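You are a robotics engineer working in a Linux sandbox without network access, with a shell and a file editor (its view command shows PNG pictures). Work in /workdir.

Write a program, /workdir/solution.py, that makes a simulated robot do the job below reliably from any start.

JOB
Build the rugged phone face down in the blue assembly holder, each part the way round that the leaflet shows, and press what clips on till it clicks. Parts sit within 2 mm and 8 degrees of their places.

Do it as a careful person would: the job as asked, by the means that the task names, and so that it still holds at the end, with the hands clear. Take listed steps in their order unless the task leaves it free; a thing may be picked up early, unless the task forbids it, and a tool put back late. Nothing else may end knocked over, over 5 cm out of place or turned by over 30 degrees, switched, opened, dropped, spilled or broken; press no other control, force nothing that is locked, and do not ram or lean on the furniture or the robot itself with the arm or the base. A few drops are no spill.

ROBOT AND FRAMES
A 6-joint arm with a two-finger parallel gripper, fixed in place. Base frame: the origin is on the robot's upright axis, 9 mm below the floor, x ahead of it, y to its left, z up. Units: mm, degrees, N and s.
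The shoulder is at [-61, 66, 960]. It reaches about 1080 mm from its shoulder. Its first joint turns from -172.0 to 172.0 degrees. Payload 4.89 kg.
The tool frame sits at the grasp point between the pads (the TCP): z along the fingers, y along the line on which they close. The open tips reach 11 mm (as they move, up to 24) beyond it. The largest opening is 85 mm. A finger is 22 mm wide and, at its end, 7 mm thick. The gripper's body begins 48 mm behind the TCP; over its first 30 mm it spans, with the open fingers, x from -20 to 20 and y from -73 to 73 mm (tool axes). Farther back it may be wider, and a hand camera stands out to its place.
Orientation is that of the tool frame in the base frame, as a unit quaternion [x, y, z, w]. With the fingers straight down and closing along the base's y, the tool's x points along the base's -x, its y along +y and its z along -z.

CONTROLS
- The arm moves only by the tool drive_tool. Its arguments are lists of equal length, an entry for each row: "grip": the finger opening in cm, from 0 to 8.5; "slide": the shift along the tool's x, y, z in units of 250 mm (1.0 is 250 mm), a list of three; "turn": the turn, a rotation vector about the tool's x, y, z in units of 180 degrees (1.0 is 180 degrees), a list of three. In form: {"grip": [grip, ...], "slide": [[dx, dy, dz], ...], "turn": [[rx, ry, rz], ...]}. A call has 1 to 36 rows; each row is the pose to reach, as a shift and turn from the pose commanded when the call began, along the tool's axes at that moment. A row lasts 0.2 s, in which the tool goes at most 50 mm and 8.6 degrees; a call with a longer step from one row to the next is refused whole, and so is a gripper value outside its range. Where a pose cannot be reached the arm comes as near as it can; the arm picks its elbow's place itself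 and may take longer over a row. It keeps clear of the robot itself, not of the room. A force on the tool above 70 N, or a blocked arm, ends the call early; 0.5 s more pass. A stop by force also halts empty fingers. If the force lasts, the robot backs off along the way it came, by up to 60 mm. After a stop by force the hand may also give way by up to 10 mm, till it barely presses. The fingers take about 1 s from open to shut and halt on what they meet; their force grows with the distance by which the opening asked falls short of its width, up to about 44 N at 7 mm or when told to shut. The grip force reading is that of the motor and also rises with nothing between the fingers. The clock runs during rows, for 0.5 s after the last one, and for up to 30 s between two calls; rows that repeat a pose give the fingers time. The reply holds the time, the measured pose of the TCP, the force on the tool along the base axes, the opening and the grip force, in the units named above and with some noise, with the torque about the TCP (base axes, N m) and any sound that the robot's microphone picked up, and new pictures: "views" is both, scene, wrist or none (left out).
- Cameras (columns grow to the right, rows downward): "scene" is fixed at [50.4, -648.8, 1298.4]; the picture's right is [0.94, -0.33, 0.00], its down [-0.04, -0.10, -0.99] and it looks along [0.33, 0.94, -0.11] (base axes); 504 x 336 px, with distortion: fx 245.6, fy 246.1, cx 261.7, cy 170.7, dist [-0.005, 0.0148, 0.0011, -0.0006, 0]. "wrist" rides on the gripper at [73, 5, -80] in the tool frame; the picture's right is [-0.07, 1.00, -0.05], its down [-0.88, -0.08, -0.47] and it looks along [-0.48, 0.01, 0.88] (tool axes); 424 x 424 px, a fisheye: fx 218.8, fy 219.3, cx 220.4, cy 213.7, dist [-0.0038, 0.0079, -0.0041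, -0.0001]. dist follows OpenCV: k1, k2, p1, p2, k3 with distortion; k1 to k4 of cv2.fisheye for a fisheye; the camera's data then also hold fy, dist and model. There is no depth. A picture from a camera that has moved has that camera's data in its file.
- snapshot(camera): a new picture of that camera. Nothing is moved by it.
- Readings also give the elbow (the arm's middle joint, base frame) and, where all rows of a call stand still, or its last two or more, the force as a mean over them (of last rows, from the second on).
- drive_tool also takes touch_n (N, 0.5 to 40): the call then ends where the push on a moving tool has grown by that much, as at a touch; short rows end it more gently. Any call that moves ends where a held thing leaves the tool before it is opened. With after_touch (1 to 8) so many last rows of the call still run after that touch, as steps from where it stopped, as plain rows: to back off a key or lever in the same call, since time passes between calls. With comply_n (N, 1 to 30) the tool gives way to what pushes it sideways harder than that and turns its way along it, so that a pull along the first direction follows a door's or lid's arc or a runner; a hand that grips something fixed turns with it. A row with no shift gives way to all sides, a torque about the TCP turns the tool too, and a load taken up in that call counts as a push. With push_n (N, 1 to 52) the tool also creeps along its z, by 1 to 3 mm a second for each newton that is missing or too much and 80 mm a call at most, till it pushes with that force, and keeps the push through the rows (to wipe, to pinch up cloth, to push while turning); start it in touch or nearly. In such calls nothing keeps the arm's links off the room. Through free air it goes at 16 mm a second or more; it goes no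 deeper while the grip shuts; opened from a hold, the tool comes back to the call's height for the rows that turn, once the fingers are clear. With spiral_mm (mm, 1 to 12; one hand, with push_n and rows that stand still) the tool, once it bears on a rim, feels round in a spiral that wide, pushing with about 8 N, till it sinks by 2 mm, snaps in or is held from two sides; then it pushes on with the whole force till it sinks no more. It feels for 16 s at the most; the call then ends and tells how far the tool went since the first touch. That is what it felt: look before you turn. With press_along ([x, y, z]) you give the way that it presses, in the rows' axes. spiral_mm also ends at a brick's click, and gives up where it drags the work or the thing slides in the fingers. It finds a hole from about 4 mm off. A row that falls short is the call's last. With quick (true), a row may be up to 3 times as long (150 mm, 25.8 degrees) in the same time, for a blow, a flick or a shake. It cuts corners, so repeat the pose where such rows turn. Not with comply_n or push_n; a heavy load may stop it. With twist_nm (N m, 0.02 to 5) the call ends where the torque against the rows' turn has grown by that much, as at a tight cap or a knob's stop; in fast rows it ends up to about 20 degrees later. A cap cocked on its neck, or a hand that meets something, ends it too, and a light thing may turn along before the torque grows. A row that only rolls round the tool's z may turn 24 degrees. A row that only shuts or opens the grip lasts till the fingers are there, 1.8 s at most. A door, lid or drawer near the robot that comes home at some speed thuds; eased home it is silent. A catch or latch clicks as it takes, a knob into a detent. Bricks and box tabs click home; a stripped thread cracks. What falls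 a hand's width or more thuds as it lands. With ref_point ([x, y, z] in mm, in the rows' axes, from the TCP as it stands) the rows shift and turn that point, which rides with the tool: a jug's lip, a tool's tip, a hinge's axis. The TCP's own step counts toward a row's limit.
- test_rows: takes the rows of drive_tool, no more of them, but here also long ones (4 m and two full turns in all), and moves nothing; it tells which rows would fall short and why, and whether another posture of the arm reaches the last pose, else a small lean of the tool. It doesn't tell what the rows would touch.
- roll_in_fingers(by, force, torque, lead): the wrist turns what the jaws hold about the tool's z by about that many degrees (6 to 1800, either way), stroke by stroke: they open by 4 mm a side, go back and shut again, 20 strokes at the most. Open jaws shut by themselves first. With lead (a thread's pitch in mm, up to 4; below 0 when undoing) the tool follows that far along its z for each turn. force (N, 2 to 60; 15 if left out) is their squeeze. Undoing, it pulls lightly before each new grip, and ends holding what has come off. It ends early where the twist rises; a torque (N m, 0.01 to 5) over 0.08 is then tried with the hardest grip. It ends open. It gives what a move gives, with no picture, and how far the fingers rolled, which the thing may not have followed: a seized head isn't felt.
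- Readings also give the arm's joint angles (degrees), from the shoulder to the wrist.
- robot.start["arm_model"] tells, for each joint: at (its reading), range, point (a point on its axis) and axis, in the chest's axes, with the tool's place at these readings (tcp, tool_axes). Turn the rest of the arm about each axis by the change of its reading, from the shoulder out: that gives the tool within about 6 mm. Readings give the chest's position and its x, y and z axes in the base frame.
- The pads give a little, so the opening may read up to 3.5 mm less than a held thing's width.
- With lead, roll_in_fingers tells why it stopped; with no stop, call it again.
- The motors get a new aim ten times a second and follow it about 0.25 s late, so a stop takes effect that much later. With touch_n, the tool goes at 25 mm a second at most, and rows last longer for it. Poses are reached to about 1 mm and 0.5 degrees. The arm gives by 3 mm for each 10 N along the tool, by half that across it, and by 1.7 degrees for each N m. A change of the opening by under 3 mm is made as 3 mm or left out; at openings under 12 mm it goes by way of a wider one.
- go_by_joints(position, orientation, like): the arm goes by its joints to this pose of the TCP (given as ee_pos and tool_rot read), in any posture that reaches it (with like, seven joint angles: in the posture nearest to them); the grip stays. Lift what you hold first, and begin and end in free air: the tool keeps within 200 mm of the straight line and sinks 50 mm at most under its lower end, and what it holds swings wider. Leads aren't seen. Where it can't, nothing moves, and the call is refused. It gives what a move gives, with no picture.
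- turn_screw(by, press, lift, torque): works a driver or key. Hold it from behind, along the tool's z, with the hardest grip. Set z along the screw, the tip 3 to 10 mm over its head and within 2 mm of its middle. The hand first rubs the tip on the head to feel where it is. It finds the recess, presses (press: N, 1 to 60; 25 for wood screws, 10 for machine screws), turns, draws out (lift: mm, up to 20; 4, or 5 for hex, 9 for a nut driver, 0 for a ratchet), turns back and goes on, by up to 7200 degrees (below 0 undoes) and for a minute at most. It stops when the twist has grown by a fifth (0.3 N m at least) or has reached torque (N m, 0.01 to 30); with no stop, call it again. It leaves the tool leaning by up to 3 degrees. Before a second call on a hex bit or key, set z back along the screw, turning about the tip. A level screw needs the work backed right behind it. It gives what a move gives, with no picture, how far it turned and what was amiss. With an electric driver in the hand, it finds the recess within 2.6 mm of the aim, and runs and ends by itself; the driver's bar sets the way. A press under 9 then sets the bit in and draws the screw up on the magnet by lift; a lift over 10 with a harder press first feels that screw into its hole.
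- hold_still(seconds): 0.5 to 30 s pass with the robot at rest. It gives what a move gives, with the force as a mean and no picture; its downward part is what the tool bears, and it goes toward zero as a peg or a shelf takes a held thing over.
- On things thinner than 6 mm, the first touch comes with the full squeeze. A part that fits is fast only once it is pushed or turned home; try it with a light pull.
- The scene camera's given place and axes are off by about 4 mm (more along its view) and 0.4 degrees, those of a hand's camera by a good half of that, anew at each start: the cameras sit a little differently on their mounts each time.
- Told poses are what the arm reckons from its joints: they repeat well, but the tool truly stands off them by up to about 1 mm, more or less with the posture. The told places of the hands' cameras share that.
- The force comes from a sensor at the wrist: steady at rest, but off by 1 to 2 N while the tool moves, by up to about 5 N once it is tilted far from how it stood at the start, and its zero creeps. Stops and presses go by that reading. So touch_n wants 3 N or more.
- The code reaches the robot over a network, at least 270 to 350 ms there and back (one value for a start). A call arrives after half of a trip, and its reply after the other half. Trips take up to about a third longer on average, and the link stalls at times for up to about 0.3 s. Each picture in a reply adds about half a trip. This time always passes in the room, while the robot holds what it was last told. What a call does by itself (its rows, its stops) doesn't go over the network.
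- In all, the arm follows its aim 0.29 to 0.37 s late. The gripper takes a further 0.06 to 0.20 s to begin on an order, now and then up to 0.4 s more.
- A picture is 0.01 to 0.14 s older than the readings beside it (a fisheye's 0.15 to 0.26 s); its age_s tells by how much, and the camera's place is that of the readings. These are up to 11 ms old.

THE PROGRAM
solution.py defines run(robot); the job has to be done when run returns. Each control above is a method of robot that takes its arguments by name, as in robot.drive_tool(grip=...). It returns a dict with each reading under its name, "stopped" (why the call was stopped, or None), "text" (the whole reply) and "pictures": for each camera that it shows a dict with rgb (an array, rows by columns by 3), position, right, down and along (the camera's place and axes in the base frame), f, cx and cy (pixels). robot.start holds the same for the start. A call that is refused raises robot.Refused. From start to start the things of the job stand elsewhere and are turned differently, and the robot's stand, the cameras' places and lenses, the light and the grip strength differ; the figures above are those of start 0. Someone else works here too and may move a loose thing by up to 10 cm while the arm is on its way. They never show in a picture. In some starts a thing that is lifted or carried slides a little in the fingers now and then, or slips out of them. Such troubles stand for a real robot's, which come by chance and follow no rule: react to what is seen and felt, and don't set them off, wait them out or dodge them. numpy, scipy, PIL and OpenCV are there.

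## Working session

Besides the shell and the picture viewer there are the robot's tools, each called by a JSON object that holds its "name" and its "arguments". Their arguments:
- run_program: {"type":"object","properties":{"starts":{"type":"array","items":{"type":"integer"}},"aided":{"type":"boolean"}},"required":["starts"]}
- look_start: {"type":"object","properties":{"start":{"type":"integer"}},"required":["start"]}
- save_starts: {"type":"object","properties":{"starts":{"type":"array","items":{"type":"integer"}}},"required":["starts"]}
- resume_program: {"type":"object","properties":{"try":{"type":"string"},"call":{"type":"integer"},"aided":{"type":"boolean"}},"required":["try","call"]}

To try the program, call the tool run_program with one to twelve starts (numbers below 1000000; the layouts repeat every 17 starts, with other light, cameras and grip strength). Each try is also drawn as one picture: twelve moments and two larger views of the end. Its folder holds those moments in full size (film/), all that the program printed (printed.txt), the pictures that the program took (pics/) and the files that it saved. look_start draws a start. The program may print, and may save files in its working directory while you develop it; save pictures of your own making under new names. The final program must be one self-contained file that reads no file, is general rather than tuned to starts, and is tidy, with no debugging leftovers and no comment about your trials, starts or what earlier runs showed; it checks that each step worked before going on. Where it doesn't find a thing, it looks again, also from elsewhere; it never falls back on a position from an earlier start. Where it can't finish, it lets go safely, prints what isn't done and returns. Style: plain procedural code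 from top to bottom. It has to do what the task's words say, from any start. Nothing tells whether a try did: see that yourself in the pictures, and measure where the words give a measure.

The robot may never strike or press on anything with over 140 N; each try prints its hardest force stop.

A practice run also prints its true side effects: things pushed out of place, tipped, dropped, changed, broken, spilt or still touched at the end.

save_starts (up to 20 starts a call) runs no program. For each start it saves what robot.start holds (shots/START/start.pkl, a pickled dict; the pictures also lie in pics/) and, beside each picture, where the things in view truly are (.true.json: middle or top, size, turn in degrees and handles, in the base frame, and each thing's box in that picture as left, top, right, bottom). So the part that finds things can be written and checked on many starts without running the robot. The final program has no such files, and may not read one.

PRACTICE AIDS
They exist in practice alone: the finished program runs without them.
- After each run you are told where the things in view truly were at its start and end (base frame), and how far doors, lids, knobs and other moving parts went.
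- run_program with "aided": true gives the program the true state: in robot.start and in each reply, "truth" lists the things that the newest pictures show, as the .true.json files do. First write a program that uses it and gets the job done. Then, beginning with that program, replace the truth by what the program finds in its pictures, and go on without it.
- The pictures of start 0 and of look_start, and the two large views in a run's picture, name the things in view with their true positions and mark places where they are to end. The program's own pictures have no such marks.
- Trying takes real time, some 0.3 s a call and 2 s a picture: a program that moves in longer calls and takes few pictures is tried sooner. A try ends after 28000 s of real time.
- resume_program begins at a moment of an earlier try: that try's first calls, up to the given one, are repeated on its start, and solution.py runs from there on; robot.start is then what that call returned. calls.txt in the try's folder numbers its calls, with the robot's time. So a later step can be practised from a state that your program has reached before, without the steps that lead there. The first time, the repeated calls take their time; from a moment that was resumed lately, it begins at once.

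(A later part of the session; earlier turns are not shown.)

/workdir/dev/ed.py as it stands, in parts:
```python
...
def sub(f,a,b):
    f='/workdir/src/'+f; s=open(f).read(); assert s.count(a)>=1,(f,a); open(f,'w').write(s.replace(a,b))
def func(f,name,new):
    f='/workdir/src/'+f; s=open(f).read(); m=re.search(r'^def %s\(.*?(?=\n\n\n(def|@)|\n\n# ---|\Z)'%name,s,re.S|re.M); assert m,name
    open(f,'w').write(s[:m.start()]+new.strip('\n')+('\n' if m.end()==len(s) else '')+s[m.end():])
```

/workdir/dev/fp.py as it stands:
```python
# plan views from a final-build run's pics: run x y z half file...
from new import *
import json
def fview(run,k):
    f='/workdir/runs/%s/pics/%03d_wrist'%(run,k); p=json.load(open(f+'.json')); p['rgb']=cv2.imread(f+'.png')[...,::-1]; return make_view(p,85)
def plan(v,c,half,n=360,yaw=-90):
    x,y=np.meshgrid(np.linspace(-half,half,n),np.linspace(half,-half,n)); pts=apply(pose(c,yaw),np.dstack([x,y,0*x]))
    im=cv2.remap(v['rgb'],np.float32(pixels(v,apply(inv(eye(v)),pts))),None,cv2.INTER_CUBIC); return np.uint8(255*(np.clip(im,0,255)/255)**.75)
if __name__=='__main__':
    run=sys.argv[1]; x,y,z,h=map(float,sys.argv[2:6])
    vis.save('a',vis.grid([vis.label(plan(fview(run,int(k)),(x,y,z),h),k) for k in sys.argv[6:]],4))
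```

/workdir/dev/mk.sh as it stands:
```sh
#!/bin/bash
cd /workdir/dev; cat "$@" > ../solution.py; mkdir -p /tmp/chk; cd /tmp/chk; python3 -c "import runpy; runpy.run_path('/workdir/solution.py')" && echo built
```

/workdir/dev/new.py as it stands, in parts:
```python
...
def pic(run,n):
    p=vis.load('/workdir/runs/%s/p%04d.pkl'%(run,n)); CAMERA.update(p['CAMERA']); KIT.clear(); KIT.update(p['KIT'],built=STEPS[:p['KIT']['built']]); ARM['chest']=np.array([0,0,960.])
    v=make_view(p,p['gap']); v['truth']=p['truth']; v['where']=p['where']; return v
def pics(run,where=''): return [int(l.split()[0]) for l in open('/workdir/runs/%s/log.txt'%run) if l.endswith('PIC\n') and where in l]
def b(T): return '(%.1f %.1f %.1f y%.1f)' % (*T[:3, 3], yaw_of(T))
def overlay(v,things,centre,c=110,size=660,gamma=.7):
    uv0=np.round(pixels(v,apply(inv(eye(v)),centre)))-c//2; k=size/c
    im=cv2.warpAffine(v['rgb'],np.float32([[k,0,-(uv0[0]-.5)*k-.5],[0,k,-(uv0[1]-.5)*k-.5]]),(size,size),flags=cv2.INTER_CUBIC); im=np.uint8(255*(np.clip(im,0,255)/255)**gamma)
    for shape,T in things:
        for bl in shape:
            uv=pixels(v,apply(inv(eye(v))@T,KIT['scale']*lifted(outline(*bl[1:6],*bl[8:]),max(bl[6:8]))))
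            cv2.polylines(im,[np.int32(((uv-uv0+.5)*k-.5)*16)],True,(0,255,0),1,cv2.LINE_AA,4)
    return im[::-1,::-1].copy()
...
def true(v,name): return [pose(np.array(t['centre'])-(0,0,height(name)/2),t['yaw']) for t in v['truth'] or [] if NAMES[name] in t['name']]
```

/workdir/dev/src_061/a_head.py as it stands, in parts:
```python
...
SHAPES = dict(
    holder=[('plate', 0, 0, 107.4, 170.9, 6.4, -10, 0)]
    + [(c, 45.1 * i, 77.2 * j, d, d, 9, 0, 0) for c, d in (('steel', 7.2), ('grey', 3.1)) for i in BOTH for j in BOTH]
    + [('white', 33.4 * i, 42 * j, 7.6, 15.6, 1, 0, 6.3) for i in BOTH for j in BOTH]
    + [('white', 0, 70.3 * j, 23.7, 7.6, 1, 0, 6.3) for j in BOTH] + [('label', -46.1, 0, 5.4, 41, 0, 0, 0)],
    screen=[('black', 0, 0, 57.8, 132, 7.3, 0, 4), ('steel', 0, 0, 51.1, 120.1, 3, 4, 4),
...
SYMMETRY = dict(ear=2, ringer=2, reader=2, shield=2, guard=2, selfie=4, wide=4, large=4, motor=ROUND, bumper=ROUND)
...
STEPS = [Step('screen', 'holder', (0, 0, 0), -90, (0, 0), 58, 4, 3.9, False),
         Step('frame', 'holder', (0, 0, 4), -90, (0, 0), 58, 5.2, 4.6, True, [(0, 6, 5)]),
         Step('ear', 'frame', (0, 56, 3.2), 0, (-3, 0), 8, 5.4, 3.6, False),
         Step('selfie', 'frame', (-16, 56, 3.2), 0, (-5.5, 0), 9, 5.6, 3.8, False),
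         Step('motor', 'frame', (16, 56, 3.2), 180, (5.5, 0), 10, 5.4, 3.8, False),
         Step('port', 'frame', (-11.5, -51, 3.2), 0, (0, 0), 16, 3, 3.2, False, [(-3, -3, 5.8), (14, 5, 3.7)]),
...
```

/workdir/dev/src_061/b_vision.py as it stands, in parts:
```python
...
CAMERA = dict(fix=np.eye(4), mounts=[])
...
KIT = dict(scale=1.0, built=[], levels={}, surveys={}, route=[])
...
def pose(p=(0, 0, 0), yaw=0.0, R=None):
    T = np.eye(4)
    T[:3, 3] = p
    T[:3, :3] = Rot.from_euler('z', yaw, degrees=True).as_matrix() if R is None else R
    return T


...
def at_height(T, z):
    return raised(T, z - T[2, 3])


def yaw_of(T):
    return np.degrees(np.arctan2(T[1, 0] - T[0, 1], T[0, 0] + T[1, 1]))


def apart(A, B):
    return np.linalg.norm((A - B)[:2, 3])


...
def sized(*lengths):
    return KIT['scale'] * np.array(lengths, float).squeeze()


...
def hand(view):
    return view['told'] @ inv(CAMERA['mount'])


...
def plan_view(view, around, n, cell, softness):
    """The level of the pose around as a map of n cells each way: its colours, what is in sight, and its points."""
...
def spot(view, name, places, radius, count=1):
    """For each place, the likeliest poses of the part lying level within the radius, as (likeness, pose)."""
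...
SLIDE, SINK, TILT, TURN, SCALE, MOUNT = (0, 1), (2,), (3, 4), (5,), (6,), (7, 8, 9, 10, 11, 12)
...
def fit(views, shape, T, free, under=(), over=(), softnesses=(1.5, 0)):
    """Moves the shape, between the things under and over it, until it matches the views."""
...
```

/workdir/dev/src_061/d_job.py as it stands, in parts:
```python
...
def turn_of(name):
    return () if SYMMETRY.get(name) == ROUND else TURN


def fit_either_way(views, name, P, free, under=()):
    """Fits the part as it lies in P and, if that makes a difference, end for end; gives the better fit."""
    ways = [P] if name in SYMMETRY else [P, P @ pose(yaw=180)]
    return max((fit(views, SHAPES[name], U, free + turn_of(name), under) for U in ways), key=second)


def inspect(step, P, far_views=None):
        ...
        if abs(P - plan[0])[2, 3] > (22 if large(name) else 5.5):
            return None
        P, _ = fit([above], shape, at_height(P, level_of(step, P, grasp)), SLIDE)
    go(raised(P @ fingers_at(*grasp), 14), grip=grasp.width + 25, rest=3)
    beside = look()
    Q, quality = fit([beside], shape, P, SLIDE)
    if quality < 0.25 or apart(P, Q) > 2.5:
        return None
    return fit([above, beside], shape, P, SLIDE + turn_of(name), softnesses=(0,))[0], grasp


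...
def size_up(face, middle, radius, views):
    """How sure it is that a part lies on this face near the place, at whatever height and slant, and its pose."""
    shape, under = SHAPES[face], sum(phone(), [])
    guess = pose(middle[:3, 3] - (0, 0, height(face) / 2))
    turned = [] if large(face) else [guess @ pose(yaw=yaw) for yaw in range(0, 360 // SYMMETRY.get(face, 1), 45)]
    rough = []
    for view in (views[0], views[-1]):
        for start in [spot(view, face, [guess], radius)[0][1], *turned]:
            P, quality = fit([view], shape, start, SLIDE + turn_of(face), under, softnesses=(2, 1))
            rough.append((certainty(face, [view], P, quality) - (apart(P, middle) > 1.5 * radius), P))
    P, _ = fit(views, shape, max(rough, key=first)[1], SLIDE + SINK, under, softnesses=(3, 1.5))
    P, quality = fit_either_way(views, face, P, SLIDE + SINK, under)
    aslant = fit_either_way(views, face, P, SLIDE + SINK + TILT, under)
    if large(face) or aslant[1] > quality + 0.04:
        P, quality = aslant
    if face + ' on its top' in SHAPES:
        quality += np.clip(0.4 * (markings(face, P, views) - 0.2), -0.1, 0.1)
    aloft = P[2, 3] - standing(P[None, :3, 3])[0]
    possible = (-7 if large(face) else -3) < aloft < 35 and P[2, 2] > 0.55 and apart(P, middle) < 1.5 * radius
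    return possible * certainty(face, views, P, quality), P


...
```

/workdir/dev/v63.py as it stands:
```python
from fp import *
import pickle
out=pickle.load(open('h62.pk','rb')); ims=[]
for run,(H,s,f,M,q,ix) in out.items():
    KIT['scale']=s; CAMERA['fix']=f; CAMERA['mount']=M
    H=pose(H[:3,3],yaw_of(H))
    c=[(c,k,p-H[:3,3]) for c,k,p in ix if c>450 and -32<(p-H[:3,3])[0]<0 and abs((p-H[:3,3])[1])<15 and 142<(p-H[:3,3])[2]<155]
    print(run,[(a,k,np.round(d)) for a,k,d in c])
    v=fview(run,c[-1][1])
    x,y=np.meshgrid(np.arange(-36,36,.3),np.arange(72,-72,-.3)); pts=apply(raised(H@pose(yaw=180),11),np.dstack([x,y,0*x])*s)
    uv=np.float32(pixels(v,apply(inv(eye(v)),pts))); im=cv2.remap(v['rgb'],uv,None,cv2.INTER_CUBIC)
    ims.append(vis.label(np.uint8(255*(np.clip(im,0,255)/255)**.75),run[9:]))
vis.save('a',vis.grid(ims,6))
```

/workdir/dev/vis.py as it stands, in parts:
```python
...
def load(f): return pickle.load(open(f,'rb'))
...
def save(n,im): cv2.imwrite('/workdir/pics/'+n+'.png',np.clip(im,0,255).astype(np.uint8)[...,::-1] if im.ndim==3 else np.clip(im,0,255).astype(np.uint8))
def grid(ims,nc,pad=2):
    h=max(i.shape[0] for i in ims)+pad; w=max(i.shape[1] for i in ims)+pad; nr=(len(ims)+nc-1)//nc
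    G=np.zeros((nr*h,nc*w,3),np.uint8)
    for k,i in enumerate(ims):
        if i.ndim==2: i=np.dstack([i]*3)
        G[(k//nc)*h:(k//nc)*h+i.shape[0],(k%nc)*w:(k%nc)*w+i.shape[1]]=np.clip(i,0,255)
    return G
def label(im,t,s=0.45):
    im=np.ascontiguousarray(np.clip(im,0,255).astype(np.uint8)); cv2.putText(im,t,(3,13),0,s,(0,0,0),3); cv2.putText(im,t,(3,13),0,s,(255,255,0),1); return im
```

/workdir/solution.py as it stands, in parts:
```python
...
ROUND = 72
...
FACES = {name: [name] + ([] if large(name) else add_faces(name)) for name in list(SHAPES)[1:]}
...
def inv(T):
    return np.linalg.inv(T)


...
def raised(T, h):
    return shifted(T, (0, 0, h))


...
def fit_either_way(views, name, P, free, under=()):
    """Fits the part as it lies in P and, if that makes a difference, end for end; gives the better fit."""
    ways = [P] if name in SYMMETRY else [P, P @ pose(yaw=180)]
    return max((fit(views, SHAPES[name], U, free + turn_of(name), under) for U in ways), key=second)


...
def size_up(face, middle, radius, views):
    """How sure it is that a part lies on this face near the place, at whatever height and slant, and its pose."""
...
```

```bash
cd /workdir/dev && cat > v65.py <<'EOF'
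from fp import *
import pickle
out=pickle.load(open('h62.pk','rb')); ims=[]
def show(run,k,c,half):
    H,s,f,M,q,ix=out['062_start'+run]; KIT['scale']=s; CAMERA['fix']=f; CAMERA['mount']=M
    ims.append(vis.label(plan(fview('062_start'+run,k),H[:3,3]+c,half),'%s/%d'%(run,k)))
for k in (119,133,155,277): show('285',k,(-110,170,5),130)
show('286',475,(33,-230,5),45); show('286',490,(33,-230,5),45); show('286',501,(33,-230,5),45); show('286',523,(-82,195,5),45)
show('289',534,(34,257,5),70); show('289',536,(34,257,5),70); show('289',548,(34,257,5),70); show('289',567,(-102,255,5),70)
for k in (371,381,417,443): show('290',k,(105,-280,5),45)
vis.save('a',vis.grid(ims,4))
EOF
python v65.py
```

```text
(no output)
```

View /workdir/pics/a.png

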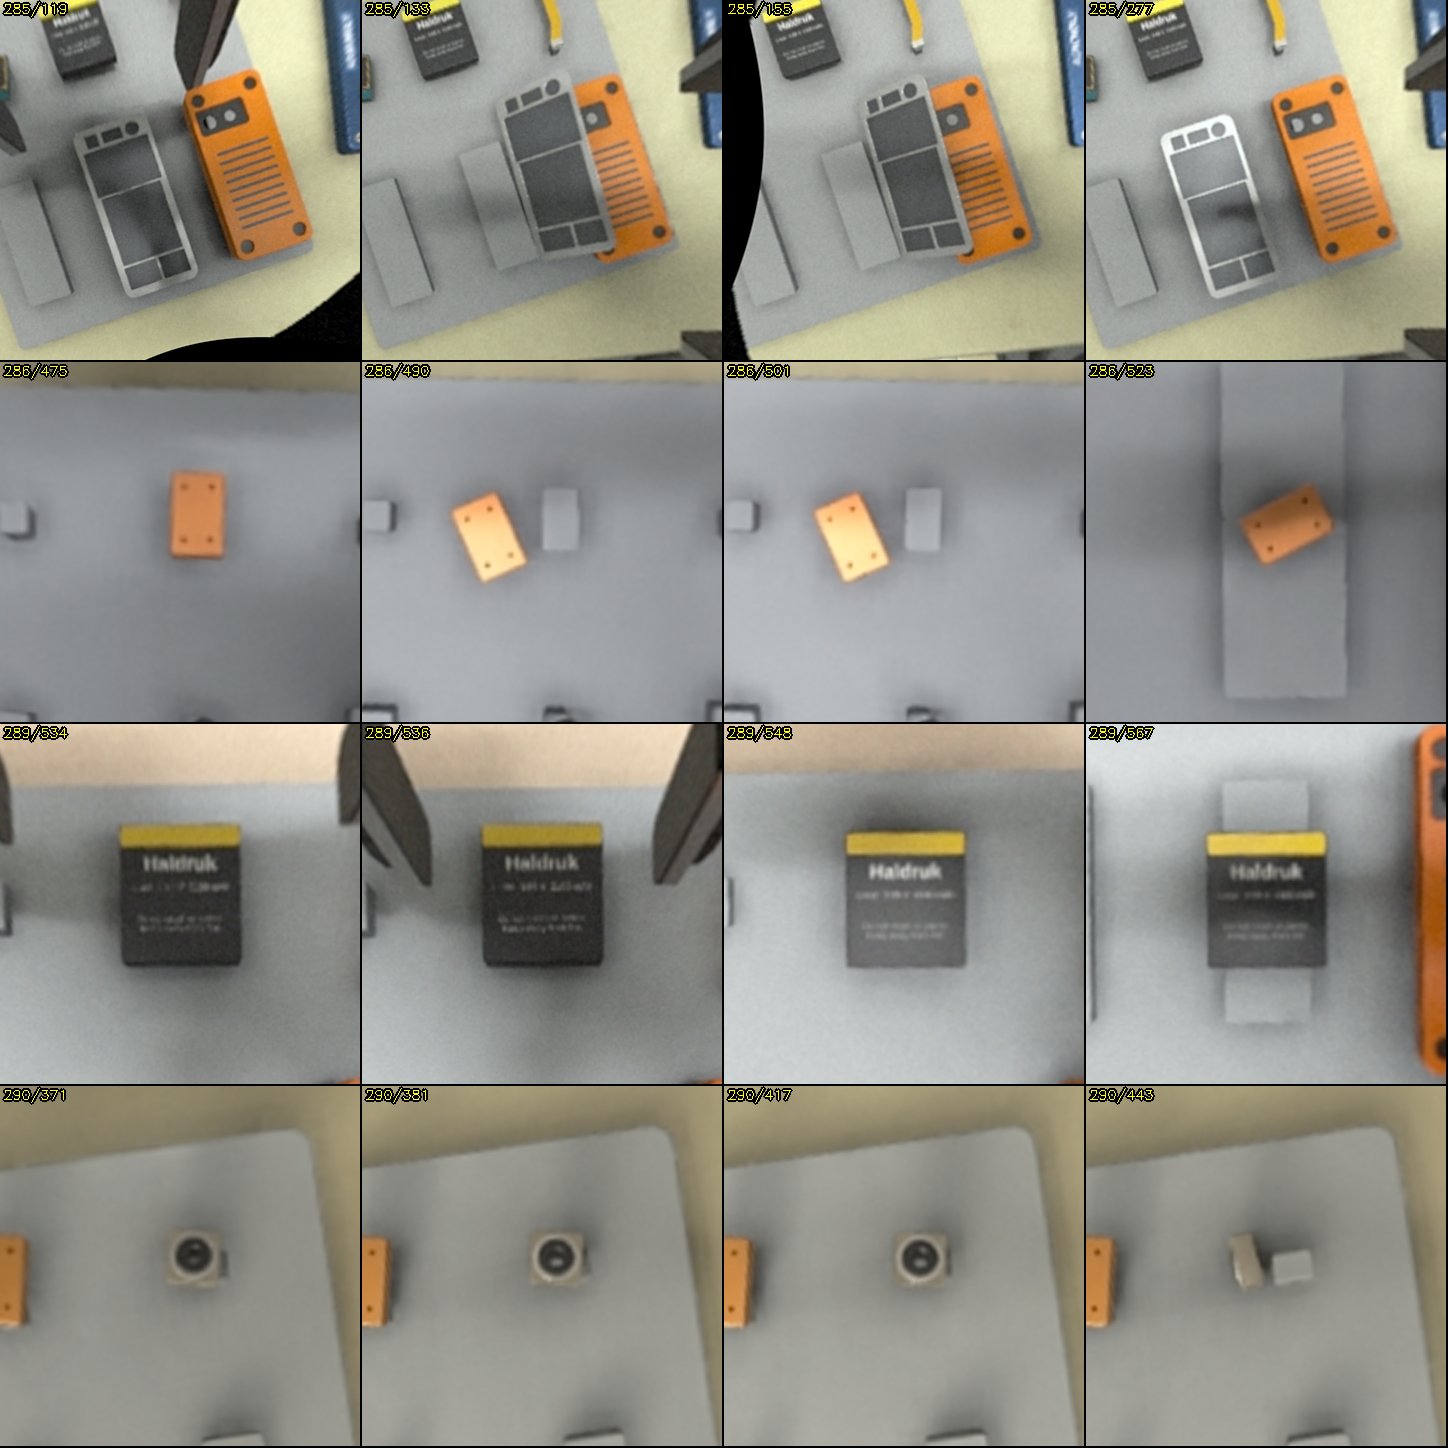

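```bash
cd /workdir/dev && sed -n 322,412p ../runs/062_start290/calls.txt | tr '\n' ';'; echo; echo; sed -n 480,516p ../runs/062_start289/calls.txt | tr '\n' ';'; cat > v66.py <<'EOF'
from fp import *
import pickle
out=pickle.load(open('h62.pk','rb')); ims=[]
run='062_start290'
H,s,f,M,q,ix=out[run]; KIT['scale']=s; CAMERA['fix']=f; CAMERA['mount']=M
print([(c,k,np.round(p-H[:3,3])) for c,k,p in ix[13:22]])
for k in (ix[21][1],301,303,371,373,381,399,417): ims.append(vis.label(plan(fview(run,k),H[:3,3]+(100,-283,8),30),'%d'%k))
for k in (301,303,373,381): ims.append(vis.label(cv2.resize(np.uint8(fview(run,k)['rgb']),(360,360)),'%d'%k))
vis.save('a',vis.grid(ims,4))
EOF
python v66.py
```

```text
322 690.5 s snapshot;323 694.3 s drive_tool;324 694.7 s snapshot;325 698.7 s drive_tool;326 699.1 s snapshot;327 701.2 s drive_tool;328 703.2 s drive_tool;329 705.5 s drive_tool;330 707.1 s drive_tool;331 709.0 s drive_tool;332 714.8 s drive_tool;333 715.2 s snapshot;334 717.0 s drive_tool;335 717.4 s snapshot;336 719.4 s drive_tool;337 719.8 s snapshot;338 721.9 s drive_tool;339 722.3 s snapshot;340 724.0 s drive_tool;341 724.4 s snapshot;342 736.1 s drive_tool;343 738.2 s drive_tool;344 740.5 s drive_tool;345 742.3 s drive_tool;346 744.3 s drive_tool;347 746.1 s drive_tool;348 748.0 s drive_tool;349 751.2 s drive_tool;350 751.6 s snapshot;351 753.4 s drive_tool;352 753.8 s snapshot;353 755.9 s drive_tool;354 756.3 s snapshot;355 758.3 s drive_tool;356 758.7 s snapshot;357 760.6 s drive_tool;358 761.0 s snapshot;359 775.5 s drive_tool;360 777.6 s drive_tool;361 779.6 s drive_tool;362 781.5 s drive_tool;363 783.7 s drive_tool;364 785.3 s drive_tool;365 787.2 s drive_tool;366 792.6 s drive_tool;367 793.0 s snapshot;368 794.9 s drive_tool;369 795.2 s snapshot;370 797.2 s drive_tool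;371 797.6 s snapshot;372 799.6 s drive_tool;373 800.0 s snapshot;374 801.9 s drive_tool;375 802.2 s snapshot;376 814.9 s drive_tool;377 816.3 s drive_tool;378 820.8 s drive_tool;379 823.4 s drive_tool;380 825.3 s drive_tool;381 828.7 s drive_tool;382 829.1 s snapshot;383 831.0 s drive_tool;384 831.4 s snapshot;385 833.4 s drive_tool;386 833.8 s snapshot;387 835.8 s drive_tool;388 836.2 s snapshot;389 838.0 s drive_tool;390 838.5 s snapshot;391 849.7 s drive_tool;392 850.0 s snapshot;393 851.9 s drive_tool;394 852.2 s snapshot;395 854.3 s drive_tool;396 854.6 s snapshot;397 856.7 s drive_tool;398 857.1 s snapshot;399 858.9 s drive_tool;400 859.3 s snapshot;401 872.0 s drive_tool;402 874.4 s drive_tool;403 876.7 s drive_tool;404 878.9 s drive_tool;405 880.4 s drive_tool;406 887.8 s drive_tool;407 891.5 s drive_tool;408 893.3 s drive_tool;409 895.0 s drive_tool;410 898.2 s drive_tool;411 898.6 s snapshot;412 900.6 s drive_tool;

480 988.6 s drive_tool;481 994.3 s drive_tool;482 994.6 s snapshot;483 997.3 s drive_tool;484 997.6 s snapshot;485 999.4 s drive_tool;486 1001.4 s drive_tool;487 1003.2 s drive_tool;488 1005.0 s drive_tool;489 1007.0 s drive_tool;490 1008.4 s drive_tool;491 1009.1 s drive_tool;492 1010.9 s drive_tool;493 1012.5 s drive_tool;494 1016.2 s drive_tool;495 1016.6 s snapshot;496 1018.5 s drive_tool;497 1018.9 s snapshot;498 1020.8 s drive_tool;499 1021.1 s snapshot;500 1024.0 s drive_tool;501 1024.3 s snapshot;502 1027.2 s drive_tool;503 1027.5 s snapshot;504 1038.9 s drive_tool;505 1041.2 s drive_tool;506 1043.2 s drive_tool;507 1045.2 s drive_tool;508 1046.6 s drive_tool;509 1050.3 s drive_tool;510 1054.0 s drive_tool;511 1055.8 s drive_tool;512 1057.4 s drive_tool;513 1061.2 s drive_tool;514 1061.5 s snapshot;515 1063.5 s drive_tool;516 1063.8 s snapshot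;[(32, 41, array([-105., -127.,  168.])), (34, 43, array([-105., -203.,  167.])), (36, 45, array([-105., -277.,  168.])), (38, 48, array([ -25., -128.,  167.])), (40, 51, array([ -25., -201.,  167.])), (42, 53, array([ -24., -278.,  168.])), (44, 56, array([  55., -128.,  168.])), (46, 58, array([  56., -203.,  168.])), (48, 60, array([  56., -278.,  167.]))]
```

View /workdir/pics/a.png

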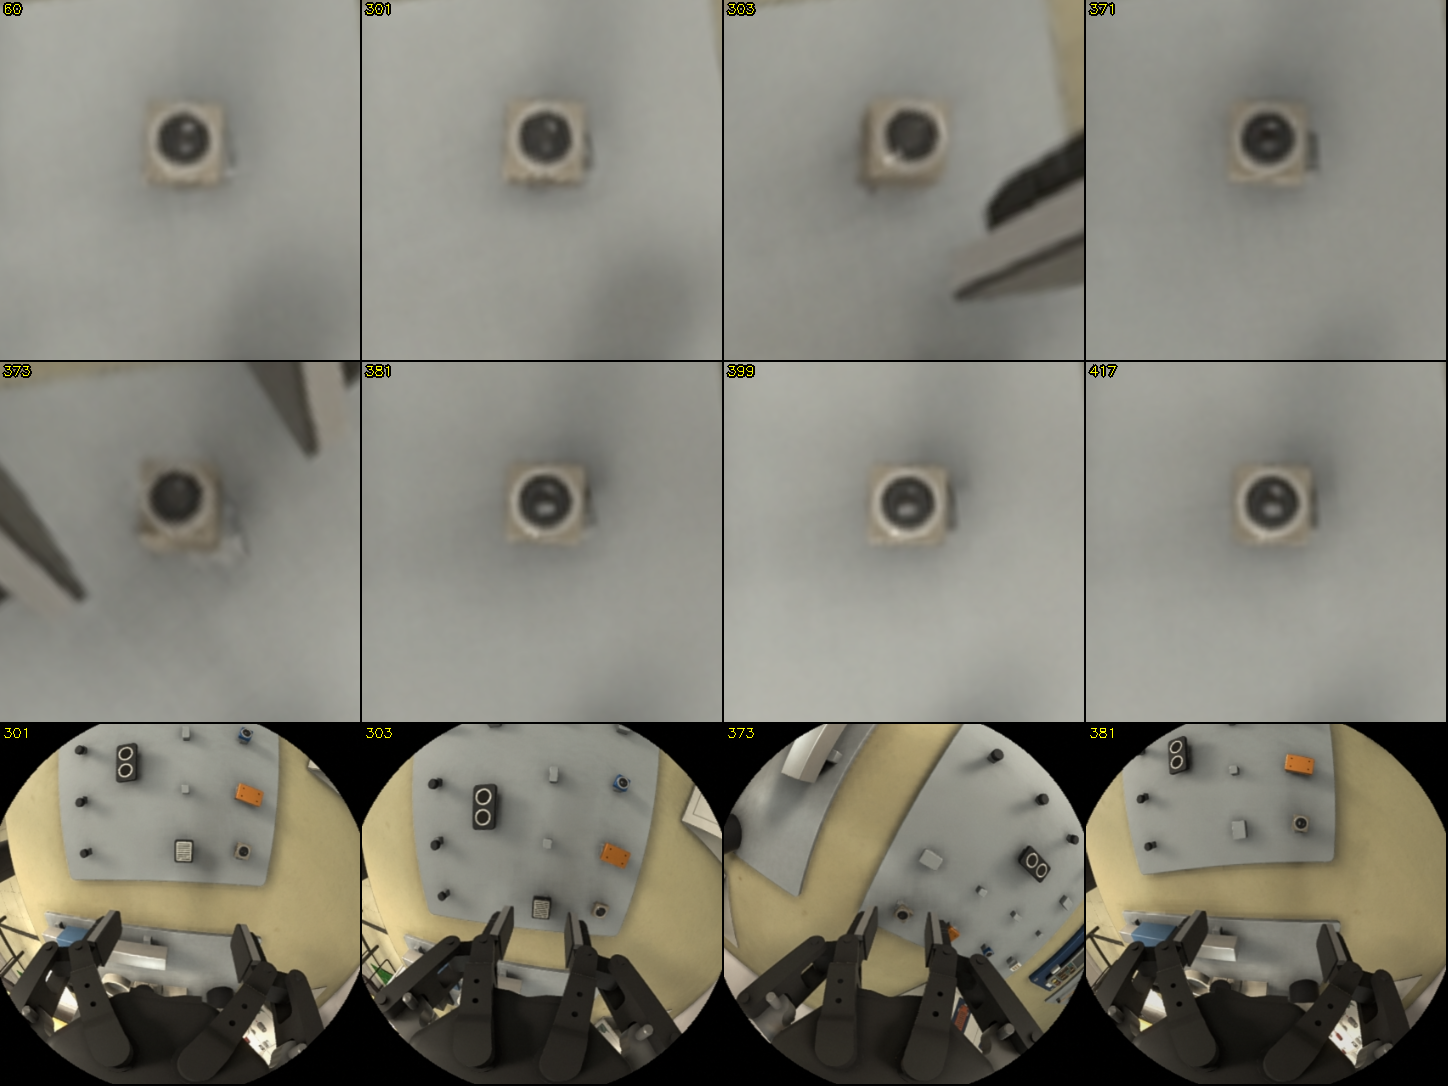

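```bash
cd /workdir/dev; cat > v67.py <<'EOF'
from fp import *
import pickle
out=pickle.load(open('h62.pk','rb')); ims=[]
run='062_start290'
H,s,f,M,q,ix=out[run]; KIT['scale']=s; CAMERA['fix']=f; CAMERA['mount']=M; KIT['holder']=H
views=[fview(run,k) for _,k,_ in ix[4:13]]
blocks = [plan_view(view, H @ pose(sized(b_[1], b_[2], b_[7])), 1, 1, 0.5) for view in views for b_ in SHAPES['holder'] if b_[0] == 'white']
white = np.median(np.concatenate([image[seen > 0] for image, seen, _ in blocks]), 0); CAMERA['cast'] = white / white.mean(); print(CAMERA['cast'])
for k in (371,373,381,399):
    v=fview(run,k); P0=pose(H[:3,3]+(106,-283,3.3))
    sc,P=spot(v,'large',[P0],12)[0]; Q,q=fit([v],SHAPES['large'],P,SLIDE+TURN)
    print(k,round(sc,2),b(P),'->',b(Q),round(q,3))
    print('   q by yaw',[(y,round(float(fit([v],SHAPES['large'],pose(Q[:3,3],y),SLIDE,softnesses=(0,))[1]),3)) for y in range(-45,45,10)])
    print('   fit from',[(y,round(yaw_of(fit([v],SHAPES['large'],pose(Q[:3,3],y),SLIDE+TURN)[0]))) for y in range(-45,45,10)])
    ims.append(overlay(v,[(SHAPES['large'],Q)],Q[:3,3],50,350))
vis.save('a',vis.grid(ims,4))
EOF
python v67.py
```

```text
[1.04 1.03 0.93]
371 0.89 (838.3 166.3 750.2 y0.0) -> (838.1 166.0 750.2 y31.5) 0.824
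   q by yaw [(-45, 0.822), (-35, 0.814), (-25, 0.814), (-15, 0.816), (-5, 0.818), (5, 0.808), (15, 0.803), (25, 0.816), (35, 0.824)]
   fit from [(-45, -58), (-35, -58), (-25, -58), (-15, 32), (-5, 33), (5, 33), (15, 32), (25, 32), (35, 32)]
373 0.75 (838.2 166.3 750.2 y0.0) -> (838.2 166.5 750.2 y-8.3) 0.853
   q by yaw [(-45, 0.774), (-35, 0.787), (-25, 0.816), (-15, 0.851), (-5, 0.85), (5, 0.812), (15, 0.792), (25, 0.772), (35, 0.767)]
   fit from [(-45, -8), (-35, -8), (-25, -9), (-15, -9), (-5, -9), (5, -9), (15, 82), (25, 82), (35, 82)]
381 0.86 (838.2 165.6 750.2 y0.0) -> (838.0 165.7 750.2 y-8.6) 0.796
   q by yaw [(-45, 0.796), (-35, 0.794), (-25, 0.788), (-15, 0.79), (-5, 0.793), (5, 0.788), (15, 0.786), (25, 0.794), (35, 0.795)]
   fit from [(-45, -59), (-35, -59), (-25, -59), (-15, -59), (-5, -9), (5, -9), (15, 31), (25, 31), (35, 31)]
399 0.87 (837.5 165.6 750.2 y0.0) -> (837.8 165.6 750.2 y0.7) 0.817
   q by yaw [(-45, 0.816), (-35, 0.812), (-25, 0.808), (-15, 0.817), (-5, 0.814), (5, 0.809), (15, 0.811), (25, 0.816), (35, 0.814)]
   fit from [(-45, -59), (-35, -59), (-25, -59), (-15, -34), (-5, -1), (5, 1), (15, 31), (25, 31), (35, 31)]
```

View /workdir/pics/a.png

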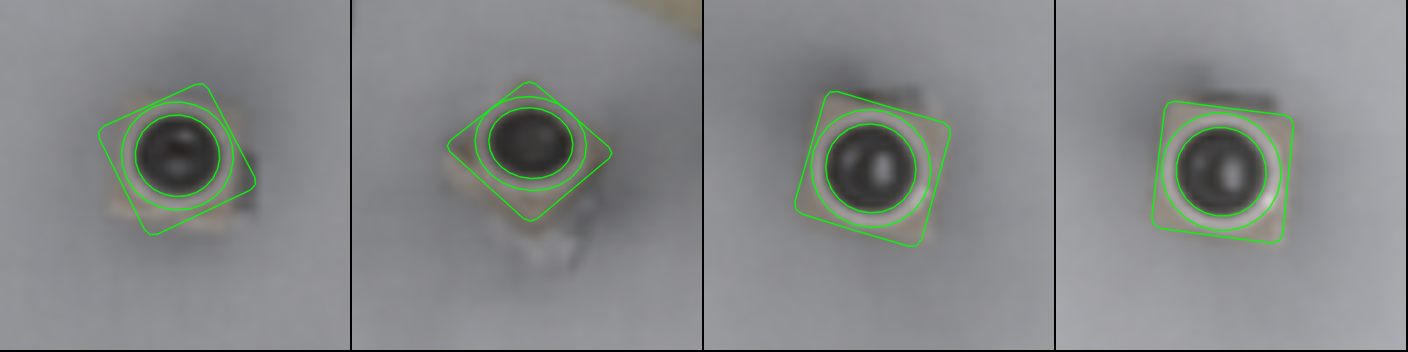

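```bash
cd /workdir/dev && cat > v68.py <<'EOF'
from new import *
from multiprocessing import Pool
def one(run):
    rows=[]
    try: ns=pics(run,'inspect')
    except Exception: return rows
    for n in ns:
        try: v=pic(run,n)
        except Exception: continue
        if not v['truth']: return rows
        if v['gap']<80: continue
        tcp=hand(v)@pose((45,0,0))
        for name in ('selfie','wide','large','reader','ear'):
            for T in true(v,name):
                if apart(T,tcp)<12:
                    sc,P=spot(v,name,[pose(T[:3,3])],12)[0]; Q,q=fit([v],SHAPES[name],P,SLIDE+TURN)
                    m=360/SYMMETRY[name]; e=lambda U:(yaw_of(U)-yaw_of(T)+m/2)%m-m/2
                    rows.append((name,run,n,sc,e(P),e(Q),q))
    return rows
if __name__=='__main__':
    runs=[os.path.basename(d) for p in ('031','034','046','047','048','049') for d in sorted(glob.glob('/workdir/runs/%s_*'%p))]
    with Pool(2) as p: rows=sum(p.map(one,runs),[])
    import pickle; pickle.dump(rows,open('yaws.pk','wb'))
    for name in ('selfie','wide','large','reader','ear'):
        r=[x for x in rows if x[0]==name]; a=np.abs([x[4:6] for x in r])
        print(name,len(r),'spot/fit median',np.median(a,0),'90%',np.percentile(a,90,0),'max',a.max(0))
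        for x in r:
            if max(abs(x[4]),abs(x[5]))>10: print('    ',x[1],x[2],np.round(x[3:],2))
EOF
time timeout 550 python v68.py
```

```text
selfie 31 spot/fit median [4.   0.34] 90% [7.   1.51] max [8.   2.59]
wide 28 spot/fit median [3.   0.44] 90% [5.76 1.6 ] max [6.86 2.4 ]
large 29 spot/fit median [3.   0.89] 90% [4.05 1.75] max [6.   3.86]
reader 29 spot/fit median [2.71 0.39] 90% [4.06 0.77] max [5.   1.26]
ear 28 spot/fit median [3.12 0.46] 90% [5.15 0.87] max [6.75 1.3 ]
real	0m9.635s
user	0m14.165s
sys	0m0.667s
```

```bash
cd /workdir/dev && cat > v69.py <<'EOF'
from new import *
from multiprocessing import Pool
def one(run):
    rows=[]
    try: ns=pics(run,'inspect')
    except Exception: return rows
    for n in ns:
        try: v=pic(run,n)
        except Exception: continue
        k=len(KIT['built'])
        if v['gap']<80 or k>=len(STEPS) or SYMMETRY.get(STEPS[k].name)!=4 or 'layout' not in KIT: continue
        name=STEPS[k].name
        T=at_height(pose((hand(v)@pose((45,0,0)))[:3,3]),KIT['layout'][2,3])
        sc,P=spot(v,name,[T],14)[0]
        if sc<.5: continue
        Q,q=fit([v],SHAPES[name],P,SLIDE+TURN)
        e=lambda U:(yaw_of(U)-yaw_of(KIT['layout'])+45)%90-45
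        rows.append((name,run,n,sc,e(P),e(Q),q))
    return rows
if __name__=='__main__':
    runs=[os.path.basename(d) for p in ('034','037','046','047','048','049','051','061') for d in sorted(glob.glob('/workdir/runs/%s_*'%p))]
    with Pool(2) as p: rows=sum(p.map(one,runs),[])
    for name in ('selfie','wide','large'):
        r=[x for x in rows if x[0]==name]; a=np.abs([(x[4]-x[5]+45)%90-45 for x in r])
        print(name,len(r),'spot-fit median',np.median(a,0),'90%',np.percentile(a,90,0),'max',a.max(0))
        for x,d in zip(r,a):
            if d>8: print('    ',x[1],x[2],np.round(x[3:],2))
EOF
time timeout 550 python v69.py; cat ed.py; cat ../src/mk.sh
```

```text
selfie 55 spot-fit median 3.8061729738053174 90% 7.268495541873458 max 8.762639326792382
     037_start202 174 [ 0.87  8.2  -0.56  0.83]
     049_start236 307 [ 0.81 -6.77  1.73  0.87]
wide 52 spot-fit median 3.184712945029986 90% 6.6918660406293275 max 7.901956295360165
large 54 spot-fit median 3.221519549760508 90% 5.121123059442728 max 6.024294997132628
import re
def sub(f,a,b):
    f='/workdir/src/'+f; s=open(f).read(); assert s.count(a)>=1,(f,a); open(f,'w').write(s.replace(a,b))
def func(f,name,new):
    f='/workdir/src/'+f; s=open(f).read(); m=re.search(r'^def %s\(.*?(?=\n\n\n(def|@)|\n\n# ---|\Z)'%name,s,re.S|re.M); assert m,name
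    open(f,'w').write(s[:m.start()]+new.strip('\n')+('\n' if m.end()==len(s) else '')+s[m.end():])
#!/bin/bash
# mk.sh final | mk.sh [count] [drop probability] [extra.py]
cd /workdir/src; cat a_head.py b_vision.py c_arm.py d_job.py > ../solution.py
if [ "$1" != final ]; then echo -e "\nCOUNT = ${1:-99}; DROP = ${2:-0}" >> ../solution.py; cat z_hook.py $3 >> ../solution.py; fi
mkdir -p /tmp/chk; cd /tmp/chk; python3 -c "import runpy; runpy.run_path('/workdir/solution.py')" && echo built
real	0m7.408s
user	0m10.826s
sys	0m0.648s
```

```bash
cd /workdir/dev && cp ../solution.py final_062.py && diff -rq ../src src_061 | head; grep -n "turn_of" ../src/[a-d]*.py ../src/z_hook.py; python - <<'EOF'
from ed import *
func('d_job.py','turn_of','''
def fit_part(views, name, P, free, under=(), softnesses=(1.5, 0)):
    """Fits a part with its turn. A square one may be as bright as its ground; then its hue tells the turn better."""
    P, quality = fit(views, SHAPES[name], P, free + TURN * (SYMMETRY.get(name) != ROUND), under, (), softnesses)
    if name in FACES and SYMMETRY.get(name) == 4:
        score, Q = spot(views[0], name, [P], 2.5)[0]
        off = (yaw_of(inv(P) @ Q) + 45) % 90 - 45
        if score > 0.75 and abs(off) > 12:
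            P = P @ pose(yaw=off)
    return P, quality
''')
sub('d_job.py',"fit(views, SHAPES[name], U, free + turn_of(name), under) for U in ways","fit_part(views, name, U, free, under) for U in ways")
sub('d_job.py',"fit([above, beside], shape, P, SLIDE + turn_of(name), softnesses=(0,))","fit_part([above, beside], name, P, SLIDE, softnesses=(0,))")
sub('d_job.py',"fit([view], shape, start, SLIDE + turn_of(face), under, softnesses=(2, 1))","fit_part([view], face, start, SLIDE, under, (2, 1))")
EOF
diff ../src/d_job.py src_061/d_job.py; cat t58.py
```

```text
../src/d_job.py:257:def turn_of(name):
../src/d_job.py:264:    return max((fit(views, SHAPES[name], U, free + turn_of(name), under) for U in ways), key=second)
../src/d_job.py:295:    return fit([above, beside], shape, P, SLIDE + turn_of(name), softnesses=(0,))[0], grasp
../src/d_job.py:369:            P, quality = fit([view], shape, start, SLIDE + turn_of(face), under, softnesses=(2, 1))
257,265c257,258
< def fit_part(views, name, P, free, under=(), softnesses=(1.5, 0)):
<     """Fits a part with its turn. A square one may be as bright as its ground; then its hue tells the turn better."""
<     P, quality = fit(views, SHAPES[name], P, free + TURN * (SYMMETRY.get(name) != ROUND), under, (), softnesses)
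<     if name in FACES and SYMMETRY.get(name) == 4:
<         score, Q = spot(views[0], name, [P], 2.5)[0]
<         off = (yaw_of(inv(P) @ Q) + 45) % 90 - 45
<         if score > 0.75 and abs(off) > 12:
<             P = P @ pose(yaw=off)
<     return P, quality
---
> def turn_of(name):
>     return () if SYMMETRY.get(name) == ROUND else TURN
271c264
<     return max((fit_part(views, name, U, free, under) for U in ways), key=second)
---
>     return max((fit(views, SHAPES[name], U, free + turn_of(name), under) for U in ways), key=second)
302c295
<     return fit_part([above, beside], name, P, SLIDE, softnesses=(0,))[0], grasp
---
>     return fit([above, beside], shape, P, SLIDE + turn_of(name), softnesses=(0,))[0], grasp
376c369
<             P, quality = fit_part([view], face, start, SLIDE, under, (2, 1))
---
>             P, quality = fit([view], shape, start, SLIDE + turn_of(face), under, softnesses=(2, 1))
import sys, glob, re, os
SRC=sys.argv[1]
code=open('new.py').read().replace('/workdir/src/',SRC+'/'); exec(code)
from multiprocessing import Pool
cases=[]
for f in sorted(glob.glob('/workdir/runs/04[89]*/log.txt')):
    run=f.split('/')[3]; last=None
    for l in open(f):
        m=re.match(r'# @(\d+) TRACK\?? (\w+)\((.*?)\)',l)
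        if m and m[3]!=last and os.path.exists('/workdir/runs/%s/p%04d.pkl'%(run,int(m[1]))): cases.append((run,int(m[1]))); last=m[3]
def one(c):
    run,n=c
    try: views=[pic(run,k) for k in range(n-8,n+1,2)]
    except Exception: return None
    name=STEPS[len(KIT['built'])].name
    ts=[t for v in views for t in v['truth'] or [] if NAMES[name] in t['name']]
    if not ts: return None
    t=min(ts,key=lambda t:apart(pose(t['centre']),eye(views[0]))); C=pose(t['centre'])
    rng=np.random.default_rng(n); mid=shifted(C,rng.uniform(-4,4,3))
    r=[(*size_up(face,mid,18 if large(name) else 10,views),face) for face in FACES[name]]
    s,P,face=max(r,key=first)
    err=np.linalg.norm(apply(P,(0,0,height(face)/2))-C[:3,3])
    want=0 if ' ' not in face else 180 if face.split()[-1] in('top','down') else 90
    return (run[9:],n,face,round(s,2),round(err,1),t['tilt'],abs(want-t['tilt'])<55 and err<5)
with Pool(os.cpu_count()) as p: R=[r for r in p.map(one,cases,1) if r]
print(len(R),'ok',sum(r[-1] for r in R),'mean %.3f'%np.mean([r[3] for r in R]),'sure',sum(r[3]>.68 and r[-1] for r in R))
print([r[:-1] for r in R if not r[-1]])
```

```bash
cd /workdir/dev && cat > v70.py <<'EOF'
exec(open('v67.py').read().split("for k in (371")[0])
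P0=pose(H[:3,3]+(106,-283,3.3))
above,beside=fview(run,371),fview(run,373); beside['gap']=38
sc,P=spot(above,'large',[P0],12)[0]; P,q=fit_either_way([above],'large',P,SLIDE); print(b(P),q)
print(b(fit_part([above,beside],'large',P@pose(yaw=-90),SLIDE,softnesses=(0,))[0]))
for k in (381,399,417):
    views=[fview(run,j) for j in range(k,k+9,2)]
    print([(face,round(s,2),b(P)) for face in FACES['large'] for s,P in [size_up(face,raised(P0,3),10,views)]])
EOF
time python v70.py; cd ..; src/mk.sh final; awk 'length>120' solution.py | wc -l; python -m pyflakes solution.py 2>&1 | head -3; cp -r src dev/src_063
```

```text
[1.04 1.03 0.93]
(838.1 166.0 750.2 y0.0) 0.8243151270857747
(838.1 166.2 750.2 y-94.9)
[('large', np.float64(0.88), '(837.8 165.8 751.1 y-93.4)'), ('large on its side', np.float64(0.16), '(839.2 167.9 744.4 y60.6)'), ('large on its top', np.float64(0.12), '(840.4 168.3 749.8 y1.5)')]
[('large', np.float64(0.87), '(837.8 165.6 750.7 y-1.8)'), ('large on its side', np.float64(0.15), '(837.5 168.0 744.1 y101.6)'), ('large on its top', np.float64(0.12), '(840.0 168.0 750.0 y4.4)')]
[('large', np.float64(0.89), '(837.9 165.3 750.7 y-5.1)'), ('large on its side', np.float64(0.19), '(838.1 162.8 743.7 y86.3)'), ('large on its top', np.float64(0.13), '(835.0 162.9 750.4 y84.0)')]
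built
0
python3.13: No module named pyflakes
real	0m20.747s
user	0m20.677s
sys	0m0.056s
```

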